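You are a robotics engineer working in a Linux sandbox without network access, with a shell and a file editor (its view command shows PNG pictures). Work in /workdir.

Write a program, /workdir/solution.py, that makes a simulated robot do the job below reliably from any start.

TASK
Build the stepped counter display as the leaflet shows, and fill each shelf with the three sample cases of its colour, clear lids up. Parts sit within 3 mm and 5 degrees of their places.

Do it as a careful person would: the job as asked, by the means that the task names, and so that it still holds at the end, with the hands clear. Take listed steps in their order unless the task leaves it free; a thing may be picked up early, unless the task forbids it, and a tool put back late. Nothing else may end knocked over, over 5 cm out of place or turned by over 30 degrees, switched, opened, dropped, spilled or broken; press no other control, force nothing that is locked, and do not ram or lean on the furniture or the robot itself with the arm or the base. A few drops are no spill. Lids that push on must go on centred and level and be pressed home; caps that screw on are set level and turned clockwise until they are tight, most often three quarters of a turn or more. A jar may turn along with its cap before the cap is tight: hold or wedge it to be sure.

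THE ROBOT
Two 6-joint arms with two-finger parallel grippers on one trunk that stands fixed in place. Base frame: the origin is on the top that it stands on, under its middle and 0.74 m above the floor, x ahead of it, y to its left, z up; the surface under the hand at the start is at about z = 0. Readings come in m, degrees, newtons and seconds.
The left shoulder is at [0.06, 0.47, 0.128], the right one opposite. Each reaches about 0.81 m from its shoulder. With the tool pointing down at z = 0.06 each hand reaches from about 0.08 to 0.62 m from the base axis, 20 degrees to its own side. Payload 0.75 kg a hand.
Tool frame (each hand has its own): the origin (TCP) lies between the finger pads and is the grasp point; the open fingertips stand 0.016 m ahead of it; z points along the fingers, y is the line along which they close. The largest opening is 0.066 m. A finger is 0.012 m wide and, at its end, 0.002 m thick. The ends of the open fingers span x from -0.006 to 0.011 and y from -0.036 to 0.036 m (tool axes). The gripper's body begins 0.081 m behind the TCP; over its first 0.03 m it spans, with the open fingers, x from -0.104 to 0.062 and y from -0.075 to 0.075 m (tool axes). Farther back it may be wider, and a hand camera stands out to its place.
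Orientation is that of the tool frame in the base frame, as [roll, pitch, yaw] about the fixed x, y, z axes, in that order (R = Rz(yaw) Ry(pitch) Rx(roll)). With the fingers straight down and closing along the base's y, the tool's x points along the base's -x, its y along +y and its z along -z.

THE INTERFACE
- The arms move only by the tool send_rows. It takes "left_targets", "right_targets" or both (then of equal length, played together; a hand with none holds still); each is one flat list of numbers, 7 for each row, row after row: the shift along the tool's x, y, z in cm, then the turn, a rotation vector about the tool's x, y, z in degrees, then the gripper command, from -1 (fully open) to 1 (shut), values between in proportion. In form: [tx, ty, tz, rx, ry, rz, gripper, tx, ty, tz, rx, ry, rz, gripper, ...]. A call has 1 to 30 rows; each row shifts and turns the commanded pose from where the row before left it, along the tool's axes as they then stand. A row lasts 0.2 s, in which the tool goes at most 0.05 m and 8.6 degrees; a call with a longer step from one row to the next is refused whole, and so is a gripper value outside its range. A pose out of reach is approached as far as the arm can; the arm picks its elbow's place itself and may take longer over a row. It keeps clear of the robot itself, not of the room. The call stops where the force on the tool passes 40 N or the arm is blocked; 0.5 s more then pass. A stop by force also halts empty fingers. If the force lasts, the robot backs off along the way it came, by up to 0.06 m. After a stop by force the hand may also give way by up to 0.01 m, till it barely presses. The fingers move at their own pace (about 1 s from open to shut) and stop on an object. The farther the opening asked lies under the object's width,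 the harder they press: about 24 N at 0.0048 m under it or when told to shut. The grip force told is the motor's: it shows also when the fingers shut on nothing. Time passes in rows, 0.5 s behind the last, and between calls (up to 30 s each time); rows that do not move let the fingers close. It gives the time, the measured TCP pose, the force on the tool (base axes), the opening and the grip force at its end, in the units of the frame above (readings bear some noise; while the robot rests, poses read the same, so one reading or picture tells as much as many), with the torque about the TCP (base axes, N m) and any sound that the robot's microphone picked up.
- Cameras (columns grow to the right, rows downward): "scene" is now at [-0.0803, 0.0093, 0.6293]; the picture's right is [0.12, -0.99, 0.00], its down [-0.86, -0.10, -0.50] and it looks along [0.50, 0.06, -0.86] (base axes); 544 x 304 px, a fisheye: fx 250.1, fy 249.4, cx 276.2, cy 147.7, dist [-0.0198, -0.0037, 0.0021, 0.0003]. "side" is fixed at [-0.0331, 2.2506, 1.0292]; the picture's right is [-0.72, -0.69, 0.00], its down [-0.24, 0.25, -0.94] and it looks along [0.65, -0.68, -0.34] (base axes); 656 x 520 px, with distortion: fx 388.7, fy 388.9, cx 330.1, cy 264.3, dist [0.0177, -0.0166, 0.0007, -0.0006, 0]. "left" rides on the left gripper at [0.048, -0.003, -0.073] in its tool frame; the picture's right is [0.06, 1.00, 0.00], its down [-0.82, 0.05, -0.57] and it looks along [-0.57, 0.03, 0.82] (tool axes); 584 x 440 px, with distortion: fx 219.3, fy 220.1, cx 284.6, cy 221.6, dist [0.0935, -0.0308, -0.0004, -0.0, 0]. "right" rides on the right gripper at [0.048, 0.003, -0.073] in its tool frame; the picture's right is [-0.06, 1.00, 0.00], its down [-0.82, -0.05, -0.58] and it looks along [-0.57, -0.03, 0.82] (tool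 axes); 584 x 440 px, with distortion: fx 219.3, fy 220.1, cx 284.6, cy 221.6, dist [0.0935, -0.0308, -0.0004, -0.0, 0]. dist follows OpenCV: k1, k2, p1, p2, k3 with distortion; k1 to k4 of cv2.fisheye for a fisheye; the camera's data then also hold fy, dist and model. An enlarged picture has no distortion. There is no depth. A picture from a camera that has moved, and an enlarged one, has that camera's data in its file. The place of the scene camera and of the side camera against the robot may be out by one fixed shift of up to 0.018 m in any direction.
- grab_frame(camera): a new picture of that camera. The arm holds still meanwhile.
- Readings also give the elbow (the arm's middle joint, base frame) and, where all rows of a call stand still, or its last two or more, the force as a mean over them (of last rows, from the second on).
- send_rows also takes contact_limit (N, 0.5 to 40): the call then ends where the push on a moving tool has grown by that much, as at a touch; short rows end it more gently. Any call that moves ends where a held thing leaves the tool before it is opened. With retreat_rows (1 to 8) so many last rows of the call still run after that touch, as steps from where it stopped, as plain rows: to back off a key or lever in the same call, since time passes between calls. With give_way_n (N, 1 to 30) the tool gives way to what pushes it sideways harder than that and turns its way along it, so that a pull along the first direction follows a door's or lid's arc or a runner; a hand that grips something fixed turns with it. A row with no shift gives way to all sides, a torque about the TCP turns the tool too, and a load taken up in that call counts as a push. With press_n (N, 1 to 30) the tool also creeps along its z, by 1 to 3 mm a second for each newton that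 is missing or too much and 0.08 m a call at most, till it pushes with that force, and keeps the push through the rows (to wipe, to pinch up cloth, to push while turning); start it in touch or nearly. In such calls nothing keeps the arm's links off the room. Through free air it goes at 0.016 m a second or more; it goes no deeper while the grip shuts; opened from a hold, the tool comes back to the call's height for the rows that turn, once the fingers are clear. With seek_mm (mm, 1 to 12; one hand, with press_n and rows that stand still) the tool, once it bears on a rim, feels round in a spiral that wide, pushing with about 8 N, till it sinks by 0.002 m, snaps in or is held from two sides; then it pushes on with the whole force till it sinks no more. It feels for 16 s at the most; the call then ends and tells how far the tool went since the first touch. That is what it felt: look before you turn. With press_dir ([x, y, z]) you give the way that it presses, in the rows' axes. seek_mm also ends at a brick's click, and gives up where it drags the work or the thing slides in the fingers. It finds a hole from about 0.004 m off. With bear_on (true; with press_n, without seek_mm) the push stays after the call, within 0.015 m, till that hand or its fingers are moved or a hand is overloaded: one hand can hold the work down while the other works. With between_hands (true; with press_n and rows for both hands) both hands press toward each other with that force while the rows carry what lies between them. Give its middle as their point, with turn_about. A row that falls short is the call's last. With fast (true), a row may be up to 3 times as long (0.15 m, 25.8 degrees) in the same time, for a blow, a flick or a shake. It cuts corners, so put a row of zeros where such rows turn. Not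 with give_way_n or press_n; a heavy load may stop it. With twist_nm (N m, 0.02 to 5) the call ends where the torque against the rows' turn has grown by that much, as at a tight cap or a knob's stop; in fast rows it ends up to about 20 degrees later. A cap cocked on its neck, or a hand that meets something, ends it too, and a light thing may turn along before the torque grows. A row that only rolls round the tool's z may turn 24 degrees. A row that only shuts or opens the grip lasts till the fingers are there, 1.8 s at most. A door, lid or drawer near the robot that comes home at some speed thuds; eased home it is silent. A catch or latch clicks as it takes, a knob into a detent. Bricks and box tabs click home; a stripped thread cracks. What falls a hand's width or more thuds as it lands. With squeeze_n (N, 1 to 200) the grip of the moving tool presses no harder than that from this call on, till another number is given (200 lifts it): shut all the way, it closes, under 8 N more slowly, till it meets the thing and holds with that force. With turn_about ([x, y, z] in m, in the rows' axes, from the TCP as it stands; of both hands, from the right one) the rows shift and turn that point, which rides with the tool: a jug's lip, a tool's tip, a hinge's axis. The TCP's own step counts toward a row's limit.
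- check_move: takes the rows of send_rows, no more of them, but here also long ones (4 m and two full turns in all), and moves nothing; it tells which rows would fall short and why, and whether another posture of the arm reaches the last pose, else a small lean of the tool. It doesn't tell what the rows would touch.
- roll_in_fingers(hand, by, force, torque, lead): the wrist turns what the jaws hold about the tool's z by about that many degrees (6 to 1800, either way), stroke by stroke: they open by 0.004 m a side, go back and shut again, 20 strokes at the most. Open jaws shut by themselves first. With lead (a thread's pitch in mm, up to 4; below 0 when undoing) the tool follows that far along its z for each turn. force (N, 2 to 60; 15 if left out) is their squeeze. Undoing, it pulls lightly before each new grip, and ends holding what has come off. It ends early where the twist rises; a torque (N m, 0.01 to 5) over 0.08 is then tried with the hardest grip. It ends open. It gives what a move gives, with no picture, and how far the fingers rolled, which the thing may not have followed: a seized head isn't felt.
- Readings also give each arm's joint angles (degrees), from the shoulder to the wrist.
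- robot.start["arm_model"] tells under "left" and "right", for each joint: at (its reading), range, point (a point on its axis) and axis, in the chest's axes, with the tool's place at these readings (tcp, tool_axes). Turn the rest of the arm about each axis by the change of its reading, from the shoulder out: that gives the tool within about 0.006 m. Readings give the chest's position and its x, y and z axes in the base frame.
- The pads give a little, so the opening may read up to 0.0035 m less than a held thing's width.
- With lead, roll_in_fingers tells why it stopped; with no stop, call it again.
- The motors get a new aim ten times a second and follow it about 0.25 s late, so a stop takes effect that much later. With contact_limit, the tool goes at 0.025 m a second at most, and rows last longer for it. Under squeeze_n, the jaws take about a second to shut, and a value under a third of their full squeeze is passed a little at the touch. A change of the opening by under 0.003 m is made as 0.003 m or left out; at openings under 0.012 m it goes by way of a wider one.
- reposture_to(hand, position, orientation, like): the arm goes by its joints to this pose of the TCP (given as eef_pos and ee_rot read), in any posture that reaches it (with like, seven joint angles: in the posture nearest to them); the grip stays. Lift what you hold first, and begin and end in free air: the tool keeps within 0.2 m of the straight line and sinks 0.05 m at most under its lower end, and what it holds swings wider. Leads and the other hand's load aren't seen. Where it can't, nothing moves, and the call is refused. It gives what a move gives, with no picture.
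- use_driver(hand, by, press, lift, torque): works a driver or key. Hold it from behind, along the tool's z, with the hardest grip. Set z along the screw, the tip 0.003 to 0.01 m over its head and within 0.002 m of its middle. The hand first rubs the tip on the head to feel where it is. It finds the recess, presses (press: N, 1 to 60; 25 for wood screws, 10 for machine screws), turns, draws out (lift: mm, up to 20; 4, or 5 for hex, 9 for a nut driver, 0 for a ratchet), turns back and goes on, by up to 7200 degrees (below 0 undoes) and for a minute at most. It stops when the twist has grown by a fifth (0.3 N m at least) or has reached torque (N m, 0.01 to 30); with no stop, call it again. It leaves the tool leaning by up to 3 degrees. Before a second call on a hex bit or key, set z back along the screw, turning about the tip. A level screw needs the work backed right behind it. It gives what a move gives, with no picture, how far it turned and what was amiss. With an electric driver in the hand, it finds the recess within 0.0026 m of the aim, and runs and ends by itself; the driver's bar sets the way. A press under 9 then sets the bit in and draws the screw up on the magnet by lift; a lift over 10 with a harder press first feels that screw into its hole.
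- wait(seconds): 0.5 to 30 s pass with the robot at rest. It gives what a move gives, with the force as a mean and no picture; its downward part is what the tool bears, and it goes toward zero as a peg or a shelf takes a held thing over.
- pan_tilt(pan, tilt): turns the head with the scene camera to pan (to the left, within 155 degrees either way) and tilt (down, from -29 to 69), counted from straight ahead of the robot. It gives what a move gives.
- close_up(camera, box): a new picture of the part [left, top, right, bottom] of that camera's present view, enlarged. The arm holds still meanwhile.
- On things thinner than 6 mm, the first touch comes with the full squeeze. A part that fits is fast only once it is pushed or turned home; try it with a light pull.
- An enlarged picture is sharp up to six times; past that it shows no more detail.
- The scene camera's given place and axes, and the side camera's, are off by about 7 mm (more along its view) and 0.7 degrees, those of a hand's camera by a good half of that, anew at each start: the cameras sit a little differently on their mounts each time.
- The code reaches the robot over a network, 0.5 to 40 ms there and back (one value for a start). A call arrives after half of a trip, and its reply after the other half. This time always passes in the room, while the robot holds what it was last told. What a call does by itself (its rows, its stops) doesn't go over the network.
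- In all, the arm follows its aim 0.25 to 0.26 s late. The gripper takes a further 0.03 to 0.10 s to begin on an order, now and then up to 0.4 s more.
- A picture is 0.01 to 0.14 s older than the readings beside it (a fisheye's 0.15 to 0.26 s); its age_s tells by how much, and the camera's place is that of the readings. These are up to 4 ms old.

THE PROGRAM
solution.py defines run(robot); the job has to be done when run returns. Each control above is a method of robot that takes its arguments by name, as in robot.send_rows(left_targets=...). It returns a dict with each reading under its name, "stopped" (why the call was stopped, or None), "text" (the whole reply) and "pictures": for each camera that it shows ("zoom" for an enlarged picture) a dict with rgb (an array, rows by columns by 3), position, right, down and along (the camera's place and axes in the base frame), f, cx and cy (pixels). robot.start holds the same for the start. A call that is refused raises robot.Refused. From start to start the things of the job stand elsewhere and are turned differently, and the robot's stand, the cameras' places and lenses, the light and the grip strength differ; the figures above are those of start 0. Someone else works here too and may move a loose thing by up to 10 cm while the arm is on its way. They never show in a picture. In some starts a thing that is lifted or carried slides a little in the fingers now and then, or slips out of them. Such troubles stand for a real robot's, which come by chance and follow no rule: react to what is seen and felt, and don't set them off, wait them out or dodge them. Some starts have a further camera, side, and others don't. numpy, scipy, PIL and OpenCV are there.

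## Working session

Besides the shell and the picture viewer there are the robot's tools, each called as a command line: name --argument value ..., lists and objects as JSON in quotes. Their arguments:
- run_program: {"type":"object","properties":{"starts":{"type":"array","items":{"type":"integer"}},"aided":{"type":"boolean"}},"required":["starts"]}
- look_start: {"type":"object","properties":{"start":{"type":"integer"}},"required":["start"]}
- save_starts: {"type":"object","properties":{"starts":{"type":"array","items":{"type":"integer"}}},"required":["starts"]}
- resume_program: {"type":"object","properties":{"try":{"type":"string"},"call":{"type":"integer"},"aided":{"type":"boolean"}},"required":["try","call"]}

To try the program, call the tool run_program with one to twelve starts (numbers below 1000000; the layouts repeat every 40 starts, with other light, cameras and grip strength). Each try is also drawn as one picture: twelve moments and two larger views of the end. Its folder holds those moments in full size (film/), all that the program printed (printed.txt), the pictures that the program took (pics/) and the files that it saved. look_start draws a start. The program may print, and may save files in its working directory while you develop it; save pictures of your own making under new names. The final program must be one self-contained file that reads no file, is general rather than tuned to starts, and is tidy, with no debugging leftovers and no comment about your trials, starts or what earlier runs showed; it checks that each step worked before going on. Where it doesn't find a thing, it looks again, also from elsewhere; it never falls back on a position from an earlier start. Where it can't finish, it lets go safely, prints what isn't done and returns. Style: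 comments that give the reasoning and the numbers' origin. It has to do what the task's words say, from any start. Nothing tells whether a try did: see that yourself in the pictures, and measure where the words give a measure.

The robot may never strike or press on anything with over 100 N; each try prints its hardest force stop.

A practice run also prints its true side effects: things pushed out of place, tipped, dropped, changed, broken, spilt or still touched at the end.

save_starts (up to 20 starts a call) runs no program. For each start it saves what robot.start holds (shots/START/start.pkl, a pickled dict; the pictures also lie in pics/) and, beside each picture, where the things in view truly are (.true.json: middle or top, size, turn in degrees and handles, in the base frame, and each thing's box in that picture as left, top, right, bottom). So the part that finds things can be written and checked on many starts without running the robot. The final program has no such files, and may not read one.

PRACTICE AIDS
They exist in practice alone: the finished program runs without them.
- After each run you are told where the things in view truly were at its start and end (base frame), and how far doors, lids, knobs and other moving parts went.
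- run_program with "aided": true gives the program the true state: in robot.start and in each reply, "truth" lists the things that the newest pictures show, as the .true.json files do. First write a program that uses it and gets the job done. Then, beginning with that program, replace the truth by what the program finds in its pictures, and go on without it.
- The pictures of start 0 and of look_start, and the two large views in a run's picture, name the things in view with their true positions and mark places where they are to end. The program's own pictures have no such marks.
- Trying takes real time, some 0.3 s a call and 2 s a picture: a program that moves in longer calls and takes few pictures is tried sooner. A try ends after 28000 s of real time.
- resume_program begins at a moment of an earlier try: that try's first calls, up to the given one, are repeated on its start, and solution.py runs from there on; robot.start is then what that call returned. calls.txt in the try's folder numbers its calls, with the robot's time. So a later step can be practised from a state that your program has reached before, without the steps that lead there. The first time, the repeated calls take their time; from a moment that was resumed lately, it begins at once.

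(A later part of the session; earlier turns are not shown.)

```bash
cd /workdir/src; cat h_work.py
```

```text
from g_plan import *


# ------------------------------------------------------------------ looking with the hands, taking and moving

DEPTHS = {'cheek': RIDGE - BOARD, 'shelf': 10, 'case': 6, 'header': 20 + TONGUE}  # mm from first touch to home


class Worker(Planner):
    def wake(self):
        for arm in self.arms:
            arm.reposture(shifted(arm.reading.T, UP * max(0.01, 0.24 - arm.reading.T[2, 3])))
            arm.follow([arm.parking])
        for arm in self.arms:
            self.find_fingers(arm)

    def travel(self, arm, goal):
        for mover, T in ((self.other(arm), self.other(arm).parking), (arm, goal)):
            if mover is arm or mover.at_work:
                way = self.route(mover, T)
                mover.bias.rest = 0
                mover.follow(way, step_mm=30)

    def park(self):
        for arm in self.arms:
            if arm.at_work:
                self.travel(arm, arm.parking)

    def tray_at(self, point):
        """The nearest tray; it serves as a landmark, for which the plinth can stand in."""
        return min(self.named('tray') or [self.plinth], key=lambda tray: norm(tray.T[:3, 3] - point))

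    def sight_in(self, arm, attempt):
        """A hand's first look is at the many parts on a tray, as its bias may be as much as 3 cm."""
        tray = self.tray_at(arm.parking[:3, 3])
        lookouts = self.lookouts(arm, tray.T[:3, 3]) or [arm.parking]
        self.travel(arm, lookouts[3 * attempt % len(lookouts)])
        self.look(arm, tray, True)

    def look(self, arm, target, first=False, site=None):
        """Measures the hand, and what it holds, against the target and the things round it.

        first: the hand has come a long way, so its bias is known only roughly. site: points to enlarge. On
        the display the scene camera enlarges them too: it sees them from the side, which the hand's cannot.
        """
        arm.note(self.robot.wait(seconds=0.5))
        blockers = self.blockers()
        held = [arm.held] if arm.held else []
        reach = target.shape.radius + (0.15 if first else 0.05)
        around = [thing for thing in self.things if (thing.colour or thing.name == 'tray') and not thing.rides_on(arm.hand)
                  and gap(thing.T, target.T)[0] * MM < reach + max(thing.shape.radius, 0.08)]
        own, others = [self.hand_view(arm)], []
        found = []  # DBG
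        if site is not None:
            if target.rides_on(self.plinth):
                others.append(self.scene_view(site, least=90))
                around = [thing for thing in around if thing.rides_on(self.plinth)]
            own.append(self.hand_view(arm, site))
        free = {thing: self.settle(thing) for thing in around}
        free[arm.hand] = arm.bias.doubt(arm.reading.T) if first else spread(2, 0.8)
        unsure = [thing for thing in around if thing.askew]
        sure = [thing for thing in around if not thing.askew]
        group = [target] + [thing for thing in sure if thing.rides_on(target) or target.name == 'tray']

        def hunt(node, doubt, *sights, good=0.0, wider=1.0):
            """Hunts for one pose; up to twice more, ever wider, while what is found is not good."""
            for _ in range(3):
                fit = Fit([(view, bodies) for views, bodies in sights for view in views], {node: doubt}, blockers).hunt()
                found.append(fit.results)  # DBG
                if fit.refine().quality() >= good:
                    return
                doubt = doubt * wider

        def fit_all():
            return Fit([(view, around + held) for view in own + others], free, blockers).refine()

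        if others:
            hunt(self.plinth, spread((4, 4, 0.2), (0.05, 0.05, 1.5)), (others, sure))
        if held:
            # A held thing can slide along the pads and turn between them, but no more.
            arm.pads.local = from_step(to_step(arm.pads.local) * (1, 0, 1, 0, 1, 0))
            free[arm.pads] = spread((3, 0.25, 3), (0.4, 4, 0.4))
            hunt(arm.pads, free[arm.pads], (own, held), good=CLEAR[arm.held.name] + 0.1, wider=(2, 1, 2, 1, 2, 1))
        hunt(arm.hand, free[arm.hand], (own[:1], sure), (others, held), good=0.5, wider=1.5)
        for thing in unsure:
            hunt(thing, free[thing], (own + others, [thing]))
        fit = fit_all()
        if fit.quality(*group) < CLEAR[target.name] + 0.05 and target.parent is None:
            hunt(target, spread((8, 8, 0.2), (0.05, 0.05, 6)), (own + others, group))
            fit = fit_all()
        log(f'look {arm.name} {target.name} q{fit.quality(*group):.2f} all{fit.quality():.2f}', found,
            f'held{fit.quality(arm.held):.2f}' if arm.held else '', 'by',
            show(inv(arm.bias.true(arm.reading.T)) @ arm.hand.T), show(arm.pads.local @ pose(-TIP)) if arm.held else '')
        self.last_fit = fit  # DBG
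        for bodies in [group] + [held] * len(held):
            if fit.quality(*bodies) < CLEAR[bodies[0].name]:
                raise Lost(bodies[0])
        arm.remember_bias()
        return fit

    def come_to(self, arm, thing, hold, opening):
        """Brings the open fingers round a thing."""
        def look(first):
            small = thing.name == 'case' or thing.askew
            self.look(arm, thing, first, carry(thing.T, 1.5 * thing.shape.corners) if small else None)

        arm.asked = opening
        # From low down the camera sees little of the plinth but one straight ridge, which leaves the pose open.
        self.travel(arm, self.hover_over(arm, thing.T @ hold, 100 if thing is self.plinth else 30))
        look(True)
        above = carry(thing.T, thing.shape.corners)[:, 2].max() - carry(thing.T @ hold, TIP)[2]
        across = (thing.T @ hold)[:3, 1]
        up = unit(UP - across * across[2])  # along the pads, also where the thing lies tilted
        near = shifted(thing.T @ hold, up * (min(above, 0.012) + 0.012))
        arm.descend(near)
        arm.steer(near, 1.5, 1.0)
        look(False)
        arm.steer(shifted(thing.T @ hold, up * 0.008), 1.0, 1.5, 3)
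        arm.steer(thing.T @ hold, 1.0, 2.5, 3)
        if thing.name in ('shelf', 'plinth'):  # they are so low that each millimetre of the hold counts
            self.lower(arm, thing.T @ hold, 2)
        log('at', thing.name, show(inv(thing.T @ hold) @ arm.hand.T))

    def take(self, arm, thing, hold, opening, width):
        self.tried.append(thing.T @ hold)
        self.come_to(arm, thing, hold, opening)
        if gap(arm.hand.T, thing.T @ hold)[0] > 5:
            raise Trouble(f'the fingers do not get round the {thing.name}')
        arm.grip(0)
        log('opening', arm.opening)
        # A finger that reaches down beside the plinth's board holds its edge, 5.5 mm outside the ridge.
        if not (arm.feels(width) or thing is self.plinth and arm.feels(width + 5.5)):
            arm.grip(opening)
            raise Trouble(f'the fingers missed the {thing.name}')

    def slide(self, thing, way):
        """Slides a thing along its way as far as one hold allows."""
        arm, hold, count = self.best_stroke(thing, way)
        if not count:
            raise Trouble(f'no hand can slide the {thing.name}')
        log('stroke', arm.name, show(hold), count, len(way) - 1)
        width, (opening,), _ = SLIDES[thing.name]
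        self.take(arm, thing, hold, opening, width)
        lead = np.zeros(6)
        try:
            for first in range(1, count + 1, 2):
                hands = [T @ hold for T in way[first:count + 1][:2]]
                arm.follow(hands, lead, step_mm=8)
                # The soft joints trail under the friction; the next move leads by as much.
                lead = (lead + 0.7 * (arm.joints_for(hands[-1]) - arm.motors.joints(arm.reading.T))).clip(-4, 4)
                log('  drag', show(inv(hands[-1]) @ arm.hand.T), lead.round(1), arm.opening)
        finally:
            arm.relax()
            thing.local = arm.hand.T @ inv(hold)
            thing.local = self.levelled(thing)
            arm.grip(opening)
            arm.rise(30)
        self.park()
        self.views = []
        if not self.refind(thing, 0.02):
            raise Lost(thing)

    def fetch(self, arm, thing, hold, opening, width):
        self.take(arm, thing, hold, opening, width)
        # The pads have centred the thing and set it square to them; along them it stays as it stood.
        seen = to_step(inv(thing.T @ hold) @ arm.hand.T) * (1, 0, 1, 0, 1, 0)
        arm.origin, arm.pads.local = (thing.T, thing.parent), pose(TIP)
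        thing.put(arm.hand.T @ inv(hold @ from_step(seen)), arm.pads)
        arm.held, arm.width = thing, width
        arm.rise(35)
        log('lifted', arm.opening, show(thing.T))

    def lower(self, arm, aim, depth):
        """Lowers the held part, or the empty hand, till it is at the aim or rests on something, which it can from depth on."""
        part, stalled = arm.held or arm.hand, 0
        height = (part.T[2, 3] - aim[2, 3]) / MM
        track = []  # DBG
        # The shoulder sticks and slips: the hand may stand still for 4 mm of command, after a rise for 18. On a
        # part that rests, 7 mm push with 3 N.
        while stalled < 7 and height > 0.8:
            miss = (aim[:3, 3] - part.T[:3, 3]) * (1, 1, 0) / MM
            arm.push(0.7 * unit(miss) * max(norm(miss) - 0.3, 0) * (stalled < 4) - 2 * UP)
            sunk = height - (part.T[2, 3] - aim[2, 3]) / MM
            height -= sunk
            stalled = max(0, stalled + (1.8 if height < depth + 2 else 0.5) - sunk)
            track.append(show(inv(aim) @ part.T)[:3])  # DBG
        log('  lower', *track[-7:])

    def insert(self, arm, base, seat):
        """Sets the held part on its seat, given in the frame of the base."""
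        part, depth = arm.held, DEPTHS[arm.held.name]
        # A shelf's seat is 2 mm from the riser behind it, so it keeps off till it is lower than the riser's top.
        aside = 5 * (part.name == 'shelf')
        # A cheek is only 0.8 mm shorter than its groove. Its tall end dips in first, well inside, and is drawn
        # against the groove's end; that brings the other end over its place.
        tilt, inside, dip = (-3, 3.5, 4.5) if part.name == 'cheek' else (0, 0, 0)

        def aim(height=0, along=0, tilt=0):
            return shifted(base.T @ seat @ pose((along * MM, 0, 0), rot('y', tilt)), UP * height * MM)

        def hand_for(T):
            return T @ inv(part.T) @ arm.hand.T

        def look(first=False):
            self.look(arm, base, first, np.r_[carry(aim(), part.shape.corners), carry(part.T, part.shape.corners)])
            log('  seen', show(inv(aim()) @ part.T))

        def entry(height):
            return shifted(aim(depth + dip + height, inside, tilt), base.T[:3, 0] * aside * MM * (height > 6))

        self.travel(arm, self.hover_over(arm, hand_for(shifted(entry(9), -UP * (depth + 9) * MM))))
        look(True)
        for _ in range(10):
            if self.ease(arm, hand_for(aim()), arm.width, []) < -0.3:
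                raise BadHold(f'the {part.name} has turned too far in the fingers')
            arm.descend(hand_for(entry(9)))
            arm.steer(entry(9), 1.5, 0.5, 4, body=part)
            look()
            arm.steer(entry(6), 0.5, 0.6, 4, body=part, upright=0.15)
            if tilt:
                self.lower(arm, aim(6, inside, tilt), depth + dip - 6)
                arm.push(-aim()[:3, 0] * (inside + 3), 2)
                corner = aim() @ pose((-86 * MM, 0, 0))
                arm.line(corner @ pose(turn=rot('y', -tilt)) @ inv(corner) @ arm.command, 1.5)
                log('  hooked', show(inv(aim()) @ part.T))
            self.lower(arm, aim(0, tilt / 3), depth)
            look()
            height = (carry(part.T, part.shape.corners) - carry(aim(), part.shape.corners))[:, 2] / MM
            if height.max() < min(depth - 3, 7):
                return
            arm.rise(max(depth + dip + 12 - height.min(), 10))
            if height.min() > depth + dip + 8:
                raise BadHold(f'something lies under the {part.name}')
        raise BadHold(f'the {part.name} does not go in')

    def let_go(self, arm, T, base):
        """Leaves the held part, which should come to rest at T, on the base (None: on the table or a tray)."""
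        part = arm.held
        arm.relax()
        arm.grip(GRIPS[part.name][1][-1])
        part.put(T, base)
        part.seat = arm.held = None
        arm.rise(25)

    def put_back(self, arm):
        """Sets the held part down where it was taken: by sight if that works, else by feel."""
        part, (T, base) = arm.held, arm.origin
        landmark = base or self.tray_at(T[:3, 3])
        try:
            self.insert(arm, landmark, inv(landmark.T) @ T)
        except (Lost, BadHold):
            self.travel(arm, self.hover_over(arm, T @ inv(part.T) @ arm.hand.T))
            arm.steer(shifted(T, UP * 0.03), 0.7, 0.7, body=part)
            self.lower(arm, T, 25)
        self.let_go(arm, T, base)

    def lay_down(self, arm, hold, opening, place, angle):
        """Sets a fallen part down on a free place, tipped by that angle, and lets it come down from there."""
        part = arm.held
        touch = place @ tipped(part.shape, hold, angle)
        self.travel(arm, self.hover_over(arm, touch @ inv(part.T) @ arm.hand.T))
        arm.steer(shifted(touch, UP * 0.02), 2, 2, body=part)
        self.lower(arm, touch, 15)
        log('touch', show(inv(touch) @ part.T), arm.opening)
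        if 45 < angle < 90:
            # With its far end on the ground, the shelf turns between the pads while the hand sinks along its arc.
            pinch = pose(TIP - (0, 0, 0.004))
            arm.follow([pose((place @ tipped(part.shape, hold, left) @ hold @ pinch)[:3, 3],
                             (place @ tipped(part.shape, hold, angle + 0.4 * (angle - left)) @ hold)[:3, :3]) @ inv(pinch)
                        for left in np.linspace(angle, 4, 12)], step_mm=8)
            log('laid', arm.opening)
        arm.relax()
        arm.grip(opening)
        part.put(place @ tipped(part.shape, hold, angle * (angle >= 90)), self.tray_at(place[:3, 3]))
        arm.held = None
        arm.follow([arm.hand.T @ pose((0, 0, -0.025))], step_mm=7)

    def inspect(self, arm, part, base, seat, first=False):
        """Looks closely at a part on the display; if it sits on its seat, that is noted."""
        self.look(arm, part, first, carry(part.T, part.shape.corners))
        seat = min((seat @ turn for turn in part.shape.alike), key=lambda T: gap(base.T @ T, part.T)[1])
        miss = (carry(inv(base.T @ seat) @ part.T, part.shape.middle) - part.shape.middle) / MM
        turn = gap(base.T @ seat, part.T)[1]
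        log('PLACED', part.name, part.colour, miss.round(1), round(turn, 1))
        # A part is either in its recess, with a millimetre's play, or on the rim, 6 mm or more higher. It cannot be
        # lower than its seat; a fit that says so has slipped.
        if norm(miss[:2]) < 10:
            part.put(shifted(part.T, UP * max(-miss[2], 0) * MM), base)
        if norm(miss[:2]) < 3.5 and miss[2] < 2.3 and turn < 3.5:
            part.seat = part.local = seat
        return part.seat is not None
```

```bash
cd /workdir/src; cat g_plan.py
```

```text
from f_scene import *


# ------------------------------------------------------------------ choosing grasps and paths

def holds(tips, headings, leans, dip=0, extra=0.03):
    """Tool poses in a thing's frame, each with a cost: later tips and larger leans are less liked.

    dip: 5 where the given heights are those of the lower corner of a leaning fingertip, which is 10 mm wide.
    """
    return [(grasp(tip + UP * dip * abs(np.sin(lean * DEG)), heading, lean), extra * rank + 0.004 * abs(lean) + 0.25 * (lean < 0))
            for (rank, tip), heading, lean in product(enumerate(tips), headings, leans)]


def tipped(shape, hold, angle):
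    """A part's pose on its place when it is tipped by that angle, the way that brings the hand more upright."""
    toward = unit((hold[:3, 2] + 0.01 * hold[:3, 0]) * (1, 1, 0)).round()
    T = from_step(np.r_[0, 0, 0, np.cross(UP, toward) * angle * DEG])
    corners = carry(T, shape.corners)
    return shifted(T, toward * ((shape.corners @ toward).max() - (corners @ toward).max()) - UP * corners[:, 2].min())


# For each part: its width between the fingers, the openings to come in with, and the ways to hold it.
# The fingers close across faces that stay free when it is seated, near its centre of mass, and so low that it
# can slide a little and stay in them: a shelf just above the tray, a case just above a pocket's rim (5.9 mm) or,
# where that is in the way, above a tray's.
GRIPS = {
    'cheek': (6, (26,), holds([(-25, 0, 42), (-40, 0, 48), (-10, 0, 34)], (0, 180), (0, 8, 16, 24, 32))),
    'shelf': (48, (62, 57), holds([(0, 0, 0.5), (0, -15, 0.5), (0, -30, 0.5)], (90,), range(-30, 36, 5), 5)),
    'case': (35, (52, 45), holds([(0, 0, 7.5), (0, 0, 11)], (180,), range(0, 46, 5), 5, 0.35)),
    'header': (4, (24,), holds([(0, y, 52) for y in (0, -20, -40)], (90,), range(0, 46, 5))),
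}
# The same for sliding: the plinth by a ridge, a shelf by the wall between two pockets.
SLIDES = {
    'plinth': (18.8, (40,), holds([(x, CHEEK_Y, 13.5) for x in (0, 35, -35, 70, -70)], (0, 180), (0, 12, 24))),
    'shelf': (17.6, (30,), holds([(0, 27, 7.5)], (0, 180), (16, 24, 32, 40))),
}
# The same for a part that has fallen and cannot go to its seat as it lies. Each group of holds has the angles by which
# the part may be tipped where it is set down, and their cost. From up to 70 degrees it comes down flat; at 90 and
# 180 it stays as it is, in a place with more room. A shelf on its back is taken near one end and turned over the other.
ON_BACK, ON_EDGE = pose((0, 0, SHELF_TOP * MM), rot('y', 180)), pose((-24 * MM, 0, SHELF_TOP / 2 * MM), rot('y', 90))
ANYWHERE = [(0, y, 0.5) for y in (0, 25, -25, 50, -50, 75, -75)]
RESCUES = {
    'shelf': [(48, 60, np.eye(4), holds(ANYWHERE, (90,), range(-40, 46, 10), 5), {0: 0}),
              (48, 60, ON_BACK, holds(ANYWHERE, (90,), range(-40, 46, 10), 5), {180: 0.7}),
              (48, 60, ON_BACK, holds([(0, -40, 0.5), (0, -60, 0.5)], (90,), (45, 50), 5), {70: 0}),
              (SHELF_TOP, 30, ON_EDGE, holds([(0, y, 30) for y in (27, -27, 78, -78)], (90, 270), (-20, 0, 20)), {45: 0})],
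    'case': [(35, 48, pose((0, 0, 9 * MM)), [(grasp((0, 0, 0), 0, lean) @ pose((0, 0, deep * MM)), cost)
                                             for lean in range(0, 360, 15) for deep, cost in ((4, 0), (-1, 0.2))],
              {0: 0, 20: 0.1, 40: 0.2, 90: 0.6})],
}
# The hardest poses (0: of the left hand, 1: of the right) in the plinth's frame, for its two stands. The left arm
# sets the cheeks, with the grooves pointing at it. Then the right arm sets the shelves, their length pointing at
# it, and the left arm fills them from the front.
STAND_JOBS = {
    True: [(0, grasp((-25, y, BOARD + 42), 0, 16)) for y in (-CHEEK_Y, CHEEK_Y)],
    False: [(1, grasp((STEPS[colour][0], 0, BOARD + STEPS[colour][1] + 3.5), -90, 25)) for colour in ('pink', 'yellow')]
    + [(0, grasp((STEPS['yellow'][0], y, BOARD + STEPS['yellow'][1] + 15), 180, 35)) for y in POCKETS[:2]],
}
WALL = Body('wall', block_shape((-300, 900), (-700, -585), (0, 900)))


class Planner(Scene):
    def __init__(self, robot):
        super().__init__(robot)
        self.tried = []  # the hand's poses in the grasps since a part was last fitted

    def freshness(self, T):
        """A factor on a grasp's merit, so that one which has come to nothing is not made again and again."""
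        return 0.6 ** sum(np.less(gap(T, other), (12, 7)).all() for other in self.tried)

    def other(self, arm):
        return self.left if arm is self.right else self.right

    def bulky(self, arm):
        """What the whole arm has to stay well clear of. While it works, the other arm is parked."""
        return self.named('easel') + [WALL] + self.other(arm).parked.bodies

    def parts(self, but=None):
        return [thing for thing in self.things + self.strays() if thing.name != 'easel' and thing is not but]

    def ease(self, arm, T, opening, parts=None):
        """How well the arm can stand with its hand at T: 1 with room to spare, below 0 not at all."""
        ease = min(arm.slack(T) / 18, 1) if arm.chain.slack(arm.chain.joints(T)) > -6 else -1
        ease = min(ease, carry(T, arm.hand.shape.corners)[:, 2].min() / 0.012)  # over the table
        if ease > 0:
            ease = min(ease, (arm.room(T, opening, self.bulky(arm), 28) - 8) / 20)
        if ease > 0:
            ease = min(ease, (arm.room(T, opening, self.parts() if parts is None else parts, 5) - 0.5) / 4.5)
        return ease

    def choose(self, arm, thing, seat):
        """The best way for the arm to take a thing and to set it on its seat.

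        Gives the merit, the hand's pose in the thing's frame, the opening, and the seat as the thing will be turned.
        """
        _, openings, ways = GRIPS[thing.name]
        best = (0, None, None, None)
        # The fingers may touch the tray round a shelf, and anything on the last 3 mm down to a seat.
        stand, nearly = shifted(thing.T, UP * 0.003 * (thing.name == 'shelf')), shifted(seat, UP * 0.003)
        for hold, cost in sorted(ways, key=lambda way: way[1]):
            if 1 - cost <= best[0]:
                break
            set_down, last = max(((self.ease(arm, nearly @ turn @ hold, openings[-1], self.parts(thing)), turn)
                                  for turn in thing.shape.alike), key=lambda option: option[0])
            if set_down <= 0:
                continue
            for first, (rank, opening) in product(thing.shape.alike, enumerate(openings)):
                take = self.ease(arm, stand @ first @ hold, opening)
                merit = (0.7 * min(take, set_down) + 0.15 * (take + set_down)) * (1 - cost - 0.1 * rank)
                merit *= self.freshness(thing.T @ first @ hold)
                if take > 0 and merit > best[0]:
                    best = merit, first @ hold, opening, seat @ last @ inv(first)
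        return best

    def free_places(self, part):
        """Level poses that leave a part 8 mm all round, each with its distance from the middle of the tray it came from."""
        tray = self.tray_at((self.right if part.name == 'shelf' else self.left).parking[:3, 3])
        x, y, _ = part.shape.corners.max(0) / MM + 8
        ground, others = Body('ground', block_shape((-x, x), (-y, y), (1, 30))), self.parts(part) + self.named('easel')
        for at in sorted(product(np.arange(-0.36, 0.37, 0.015), repeat=2), key=norm):
            for yaw in range(0, 360 // len(part.shape.alike), 45):
                ground.local = tray.T @ flat(*at, 0, yaw)
                ground.local[2, 3] = self.floor_at(part, ground.T[:3, 3])
                if all(map(on_table, carry(ground.T, ground.shape.corners))) and clearance([ground], others, MM) > 0:
                    yield ground.T, norm(at)

    def best_rescue(self, part):
        """The best way to lay a fallen part down anew, if there is one: arm, hold, width, opening, place and angle."""
        takes, best, places = [], (0, None), list(self.free_places(part))
        for arm, (width, opening, side, ways, angles) in product(self.arms, RESCUES[part.name]):
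            for (way, cost), turn, (angle, loss) in product(ways, part.shape.alike, angles.items()):
                hold = turn @ side @ way
                upright = -(part.T @ hold)[2, 2], -(tipped(part.shape, hold, angle) @ hold)[2, 2]
                if min(upright) > np.cos(66 * DEG):
                    merit = self.ease(arm, shifted(part.T @ hold, UP * 0.003), opening) * self.freshness(part.T @ hold)
                    takes.append((merit * (1 - cost) * (1 - loss) * sum(upright), arm, hold, width, opening, angle))
        for merit, arm, hold, width, opening, angle in sorted(takes, key=lambda take: -take[0])[:40]:
            touch = shifted(tipped(part.shape, hold, angle) @ hold, UP * 0.004)
            for (place, away), turn in product(places, part.shape.alike):
                if merit * (1 - 2 * away) <= best[0]:
                    break
                ease = self.ease(arm, place @ turn @ touch, opening, self.parts(part))
                if ease > 0.3 and ease * merit * (1 - 2 * away) > best[0]:
                    best = ease * merit * (1 - 2 * away), (arm, hold, width, opening, place @ turn, angle)
        log('rescue', round(best[0], 2), len(places), len(takes))
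        return best[1]

    def load_of(self, arm):
        return (arm.held.shape, inv(arm.hand.T) @ arm.held.T) if arm.held else None

    def hover_over(self, arm, T, least=30):
        """The lowest pose over T from which the arm's unknown errors cannot bring it into touch with anything."""
        for height in np.arange(least, 121, 10) * MM:
            above = arm.chain.raised(T, T[2, 3] + height)
            if arm.room(above, arm.asked, self.parts(arm.held), 16, self.load_of(arm)) >= 16:
                break
        return above

    def lookouts(self, arm, point, distances=(0.15, 0.19)):
        """Poses, the best first, from which the hand's camera has a point of the table in view above its fingers."""
        options = []
        for heading, lean, back in product(range(0, 360, 30), (0, 15, 30), distances):
            T = grasp(np.array(point) / MM, heading, lean) @ pose((0, 0, -back))
            ease = self.ease(arm, T, arm.asked)
            if ease > 0.3 and arm.room(T, arm.asked, self.parts(), back / 4 / MM) > back / 5 / MM:
                options.append((ease - 0.01 * lean - 2 * back - 0.003 * abs(arm.chain.joints(T)[5]), T))
        return [T for _, T in sorted(options, key=lambda option: -option[0])]

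    def route(self, arm, goal):
        """Poses that lead straight up, over and down to the goal: the lowest way with 25 mm to spare, or the roomiest."""
        chain, start = arm.chain, arm.hand.T
        obstacles, load = self.parts(arm.held) + self.bulky(arm) + self.other(arm).figure.bodies, self.load_of(arm)
        options = []
        for height in max(start[2, 3], goal[2, 3]) + np.array([0, 0.02, 0.04, 0.06, 0.09, 0.12, 0.15]):
            up, down = ([chain.raised(T, z) for z in np.linspace(T[2, 3], height, int((height - T[2, 3]) / 0.05) + 2)[1:]]
                        for T in (start, goal))
            over = [chain.tool(q) for q in chain.between(chain.joints(up[-1]), chain.joints(down[-1]), 20, 10)]
            room = 25
            for T in up[1:] + over + down[1:]:
                room = arm.room(T, arm.asked, obstacles, room, load)
            options.append((room - 20 * height, up + down[::-1] + [goal]))
            if room >= 25:
                break
        return max(options, key=lambda option: option[0])[1]

    # ---- where the plinth should stand, and how it gets there

    def plinth_room(self, T):
        """How far (mm) the plinth's board at T is from trays, easel and loose things."""
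        others = [thing for thing in self.things if not thing.rides_on(self.plinth) and thing.name != 'holder']
        return clearance([Body('board', self.shapes['board'], T)], others, 12 * MM) / MM

    def reach_slack(self, T, for_cheeks):
        """How well the arms' joints do their work on the plinth at T (1: ample, 0: tight)."""
        return min(self.arms[k].chain.slack(self.arms[k].chain.joints(T @ hand)) for k, hand in STAND_JOBS[for_cheeks]) / 40

    def stand_merit(self, T, for_cheeks):
        """The same, with the arms' room beside the leaflet taken into account."""
        room = min(self.arms[k].room(T @ hand, 45, self.named('easel'), 40) for k, hand in STAND_JOBS[for_cheeks])
        return min(self.reach_slack(T, for_cheeks), (room - 8) / 32)

    def best_stand(self, for_cheeks):
        """The merit of the free pose of the plinth that best suits the arms, and that pose."""
        yaws = range(-90, -19, 10) if for_cheeks else range(110, 171, 10)
        stands = [flat(x, y, 0, yaw) for x, y, yaw in product(np.arange(0.42, 0.57, 0.01), np.arange(-0.1, 0.06, 0.01), yaws)]
        best = (-np.inf, None)
        for merit, T in sorted(((self.reach_slack(T, for_cheeks), T) for T in stands), key=lambda stand: -stand[0]):
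            if merit <= best[0]:
                break
            merit = min(merit, (self.plinth_room(T) - 4) / 8 + 0.3)
            if merit > best[0]:
                best = max(best, (min(merit, self.stand_merit(T, for_cheeks)), T), key=lambda stand: stand[0])
        return best

    def plinth_way(self, goal, turn):
        """Poses of the plinth from here to the goal, turning by so many degrees and dodging what is near."""
        start, enough = self.plinth.T, min(self.plinth_room(goal), 6)
        count = int(max(gap(start, goal)[0] / 15, abs(turn) / 10)) + 1
        dodges = sorted((np.array([x, y, 0]) * MM for x, y in product(range(0, 25, 6), range(-30, 31, 5))), key=norm)
        way = [start]
        for part in np.arange(1, count + 1) / count:
            T = flat(*(start[:2, 3] * (1 - part) + goal[:2, 3] * part), 0, yaw_of(start) + turn * part)
            best = (-np.inf, T)
            for dodge in dodges:
                room = self.plinth_room(shifted(T, dodge)) - 0.05 * norm(dodge) / MM
                best = max(best, (room, shifted(T, dodge)), key=lambda option: option[0])
                if room > enough - 0.1:
                    break
            way.append(best[1])
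        return way

    def best_stroke(self, thing, way):
        """The arm and the hold that slide a thing farthest along its way, and how many steps of it they manage."""
        _, (opening,), ways = SLIDES[thing.name]
        fixed = [other for other in self.parts() if not other.rides_on(thing)]
        riders = [Body(rider.name, rider.shape, way[0] @ inv(thing.T) @ rider.T) for rider in self.family(thing)[:-1]]
        best = (0, None, None, 0)
        for arm, (hold, cost), turn in product(self.arms, ways, thing.shape.alike):
            hands = [T @ turn @ hold for T in way]
            postures = np.array([arm.chain.joints(T) for T in hands])
            slacks = np.array([arm.chain.slack(q) for q in postures])
            fine = slacks > 6
            fine[1:] &= np.abs(np.diff(postures, axis=0)).max(1) < 40
            count = np.cumprod(fine).sum() - 1
            cost = 1 - (1 - cost) * self.freshness(hands[0]) * np.clip(slacks[0] / 20, 0, 1)
            if count - cost <= best[0] or self.ease(arm, hands[0], opening, fixed + riders) < 0.3:
                continue
            count = next((k for k in range(count) if self.ease(arm, hands[k + 1], opening, fixed) < 0.3), count)
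            if count - cost > best[0]:
                best = count - cost, arm, turn @ hold, count
        return best[1:]

    def plinth_turn(self, goal, period):
        """Which way round to turn the plinth: the one that leaves least undone, then the one with fewer strokes."""
        short = wrap(yaw_of(goal) - yaw_of(self.plinth.T), period)
        options = []
        for turn in (short, short - np.sign(short) * period):
            way, strokes, count = self.plinth_way(goal, turn), 0, 1
            while count and len(way) > 1:
                count = self.best_stroke(self.plinth, way)[2]
                way, strokes = way[count:], strokes + 1
            options.append((max(len(way), 2), strokes, abs(turn), turn))
        return min(options)[-1]

    def best_push(self, easel, far):
        """The arm, and its poses before and after, that push the easel back by so many mm with shut fingers.

        They touch the board low down, lest it tip, and at its middle, lest it turn.
        """
        best = (0, None, None, None)
        for arm, z, heading, lean in product(self.arms, (25, 50), (0, 180), range(-30, 31, 10)):
            # The board leans back by 30 degrees, and a fingertip reaches 6 mm from its middle.
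            touch = grasp((6 - z * np.tan(30 * DEG), 0, z), heading, lean)
            before, after = (easel.T @ shifted(touch, (ahead * MM, 0, 0)) for ahead in (18, -far))
            merit = min(self.ease(arm, before, 0), arm.chain.slack(arm.chain.joints(after)) / 18) * (1 - z / 200)
            if merit > best[0] and arm.room(after, 0, self.parts(), 5) >= 5:
                best = merit, arm, before, after
        return best[1:]
```

```bash
cd /workdir/src; cat d_shapes.py
```

```text
from c_vision import *


# ------------------------------------------------------------------ the things (mm, measured in enlarged pictures)

CHEEK_Y = 88  # grooves and slots lie this far from the middle
BOARD, RIDGE = 9, 21  # heights of the plinth's board and of the ridges that hold the grooves
STEPS = {'pink': (60, 24), 'teal': (8, 46), 'yellow': (-44, 68)}  # the leaflet's order; tab's x and tread's height
POCKETS, POCKET_FLOOR, SHELF_TOP = (54, -54, 0), 4, 9.9  # the middle one is filled last
FORK_X, FORK_FLOOR, TONGUE = -77, 82, 10
TRAY_FLOOR = 4
WORN = 0.35  # the wooden parts' edges are rounded, so they show this much lower


def plinth_shape():
    """x runs along the grooves."""
    s = Shape(turns=2)
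    s.ring(96, 103, 0)
    s.ring(96, 103, BOARD - 2 * WORN, 'in')
    s.posts(96, 103, 0, BOARD)
    s.box((-96, 96), (-103, 103), (0, BOARD - 2 * WORN))
    for y in (-CHEEK_Y, CHEEK_Y):
        s.ring(92.7, 9.4, BOARD, 'out', 6.5, (0, y))
        s.ring(92.7, 9.3, RIDGE - WORN, 'in', 6.5, (0, y))
        s.ring(88.4, 4.9, RIDGE - WORN, None, 0, (0, y))
        s.ring(86.4, 3.25, 18.4, 'out', 0, (0, y))
        for k in (-1, 1):
            wall = [(3.25, BOARD), (3.25, 18.4), (4.9, RIDGE - WORN), (9.3, RIDGE - WORN), (9.3, BOARD)]
            s.hull([(x, y + k * w, z) for x in (-88, 88) for w, z in wall])
            s.hull([(k * x, y + m * w, z) for m in (-1, 1) for x, w in ((88.4, 8.8), (92.7, 3.9)) for z in (BOARD, RIDGE - WORN)])
    return s


def cheek_shape():
    """x points to the low end."""
    s = Shape()
    outline = [(-86, 0), (86, 0)]
    for x, tread in STEPS.values():
        tread -= WORN
        tab = [(x + 8.8, tread), (x + 8.8, tread + 7), (x + 7.1, tread + 10),
               (x - 7.1, tread + 10), (x - 8.8, tread + 7), (x - 8.8, tread)]
        outline += [(x + 26, tread), *tab, (x - 26, tread)]
        s.box((-86, x + 26), (-3, 3), (0, tread))
        s.hull([(a, y, z) for a, z in tab for y in (-3, 3)])
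    s.box((-86, -70), (-3, 3), (0, FORK_FLOOR))
    for k, end in ((1, -70), (-1, -86)):
        prong = [(end, 102 - WORN), (FORK_X + k * 3.65, 102 - WORN), (FORK_X + k * 2.55, 99), (FORK_X + k * 2.55, FORK_FLOOR)]
        outline += prong[::k]
        s.hull([(x, y, z) for x, z in prong + [(end, FORK_FLOOR)] for y in (-3, 3)])
    for (x, z), (x2, z2) in zip(outline, outline[1:] + outline[:1]):
        s.line((x, -3, z), (x, 3, z))
        for y in (-3, 3):
            s.line((x, y, z), (x2, y, z2), (0, -y * (z == z2 > 0), 0))
    return s


def shelf_shape():
    """y runs along the shelf."""
    s = Shape(turns=2)
    s.ring(24, 100, 0, 'up')
    s.ring(24, 100, SHELF_TOP, 'in')
    s.posts(24, 100, 0, SHELF_TOP)
    s.box((-24, 24), (-100, 100), (0, POCKET_FLOOR))
    for y in POCKETS:
        s.ring(18.2, 18.2, SHELF_TOP, 'out', 0, (0, y))
        s.ring(18.2, 18.2, POCKET_FLOOR, None, 0, (0, y))
    for k in (-1, 1):
        for z in (0, SHELF_TOP):
            s.ring(9.5, 3.55, z, 'out', 0, (0, k * (CHEEK_Y + 0.1)))
        s.box((k * 18.2, k * 24), (-100, 100), (0, SHELF_TOP))
        s.box((-24, 24), (k * 18.2, k * 35.8), (0, SHELF_TOP))
        s.box((-24, 24), (k * 72.2, k * 100), (0, SHELF_TOP))
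    return s


def case_shape():
    """A coloured base under a clear lid, each 9 high and bevelled at its outer face."""
    s = Shape(turns=4)
    for half, z, rich in ((17.5, 2.2, 'up'), (17.5, 9, 'in'), (16.4, 9, 'out'), (17.5, 16, None), (15.5, 18, None)):
        s.ring(half, half, z, rich, half - 12.65)
    corners = [(a * x, b * y) for a in (-1, 1) for b in (-1, 1) for x, y in ((17.5, 14.5), (14.5, 17.5))]
    s.hull([(x, y, z) for x, y in corners for z in (0, 9)])
    s.hull([(x, y, z) for x, y in corners for z in (9, 18)], clear=True)
    return s


def header_shape():
    """y runs along the sign, which is printed on both faces. Its tongue goes between the cheeks."""
    s = Shape(turns=2)
    tongue = [(-84.2, TONGUE), (-84.2, 3), (-82.5, 0), (82.5, 0), (84.2, 3), (84.2, TONGUE)]
    top = list(rounded(100, 37.5, 7.4)[:8] + (0, 37.5))
    rim, panel = np.array(top + [(-100, TONGUE)] + tongue + [(100, TONGUE)]), rounded(90, 24.3) + (0, 46.3)
    for x, outline in product((-2, 2), (rim, panel)):
        for a, b in zip(outline, np.roll(outline, -1, 0)):
            s.line((x, *a), (x, *b), np.cross((1, 0, 0), (0, *(b - a))) * (outline is panel))
    s.hull([(x, y, z) for y, z in rim[[0, 3, 4, 7, 8, -1]] for x in (-2, 2)])
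    s.hull([(x, y, z) for y, z in tongue for x in (-2, 2)])
    s.painted = np.array(list(product((0,), range(-84, 85, 8), range(36, 65, 4)))) * MM
    return s


def tray_shape(half_y):
    s = Shape(turns=2)
    s.ring(140, half_y, 0, None, 12)
    s.ring(138.5, half_y - 1.5, 10, None, 10.5)
    s.box((-140, 140), (-half_y, half_y), (0, TRAY_FLOOR))
    for k in (-1, 1):
        s.box((k * 136, k * 140), (-half_y, half_y), (0, 10))
        s.box((-140, 140), (k * (half_y - 4), k * half_y), (0, 10))
    return s


def easel_shape():
    """The leaflet's stand: a board that leans back from its foot line, on a plate, with two props."""
    s = Shape()
    s.line((-152, -210, 263), (-152, 210, 263))
    s.line((0, -210, 3), (0, 210, 3))
    s.line((-192.5, -210, 2), (-192.5, 210, 2))
    for k in (-1, 1):
        s.line((0, k * 210, 3), (-152, k * 210, 263))
        s.line((0, k * 210, 2), (-192.5, k * 210, 2))
        s.line((-180, k * 127.3, 2), (-120, k * 127.3, 205))
    s.hull([(x - d, y, z) for x, z in ((0, 3), (-152, 263)) for y in (-210, 210) for d in (0, 2)])
    return s


def holder_shape(half_x, half_y, height):
    """The slotted block on a tray in which a cheek or the header stands at first."""
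    s = Shape()
    s.ring(half_x, half_y, 0, None, 5)
    s.ring(half_x, half_y, height, None, 5)
    s.box((-half_x, half_x), (-half_y, half_y), (0, height))
    return s


def finger_shape(side):
    """One finger in the tool frame with the grip shut: a wedge that widens from its tip to its carriage.

    Its edges are the three that outline it in the hand's camera, fitted to that camera's pictures.
    """
    s = Shape()
    near, far = (9.55, side * 0.25, 16), (-0.55, side * 0.25, 16)
    s.line(near, far)
    s.line(far, (-12.2, side * 3.2, -19))
    s.line((10.15, side * 2.2, 13), (16.6, side * 15.95, -19))
    s.hull([(x, side * y, 16 - back) for back in (0, 60, 73) for x in (-0.8 - 0.33 * back, 9.5 + 0.28 * back)
            for y in (0.08 * back, min(1 + 0.44 * back, 27.5))])
    s.box((-19, 24), (side * 2, side * 27.5), (-78, -57))
    return s


def hand_shape():
    """Slide rail, camera, camera bracket and motor housing in the tool frame."""
    s = Shape()
    s.box((-20, 25), (-75, 75), (-103, -78))
    s.box((36, 62), (-24, 24), (-92, -74))
    s.box((-104, 60), (-25, 25), (-140, -98))
    s.box((-30, 30), (-30, 30), (-215, -98))
    return s


def upper_arm_shape():
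    s = Shape()
    s.box((-24, 24), (-50, 50), (-30, 315))
    s.box((-24, 85), (-42, 42), (275, 325))
    return s


def forearm_shape():
    s = Shape()
    s.box((-24, 24), (-46, 46), (-25, 200))
    s.box((-24, 24), (-32, 32), (200, 325))
    return s


def block_shape(xs, ys, zs):
    s = Shape()
    s.box(xs, ys, zs)
    return s
```

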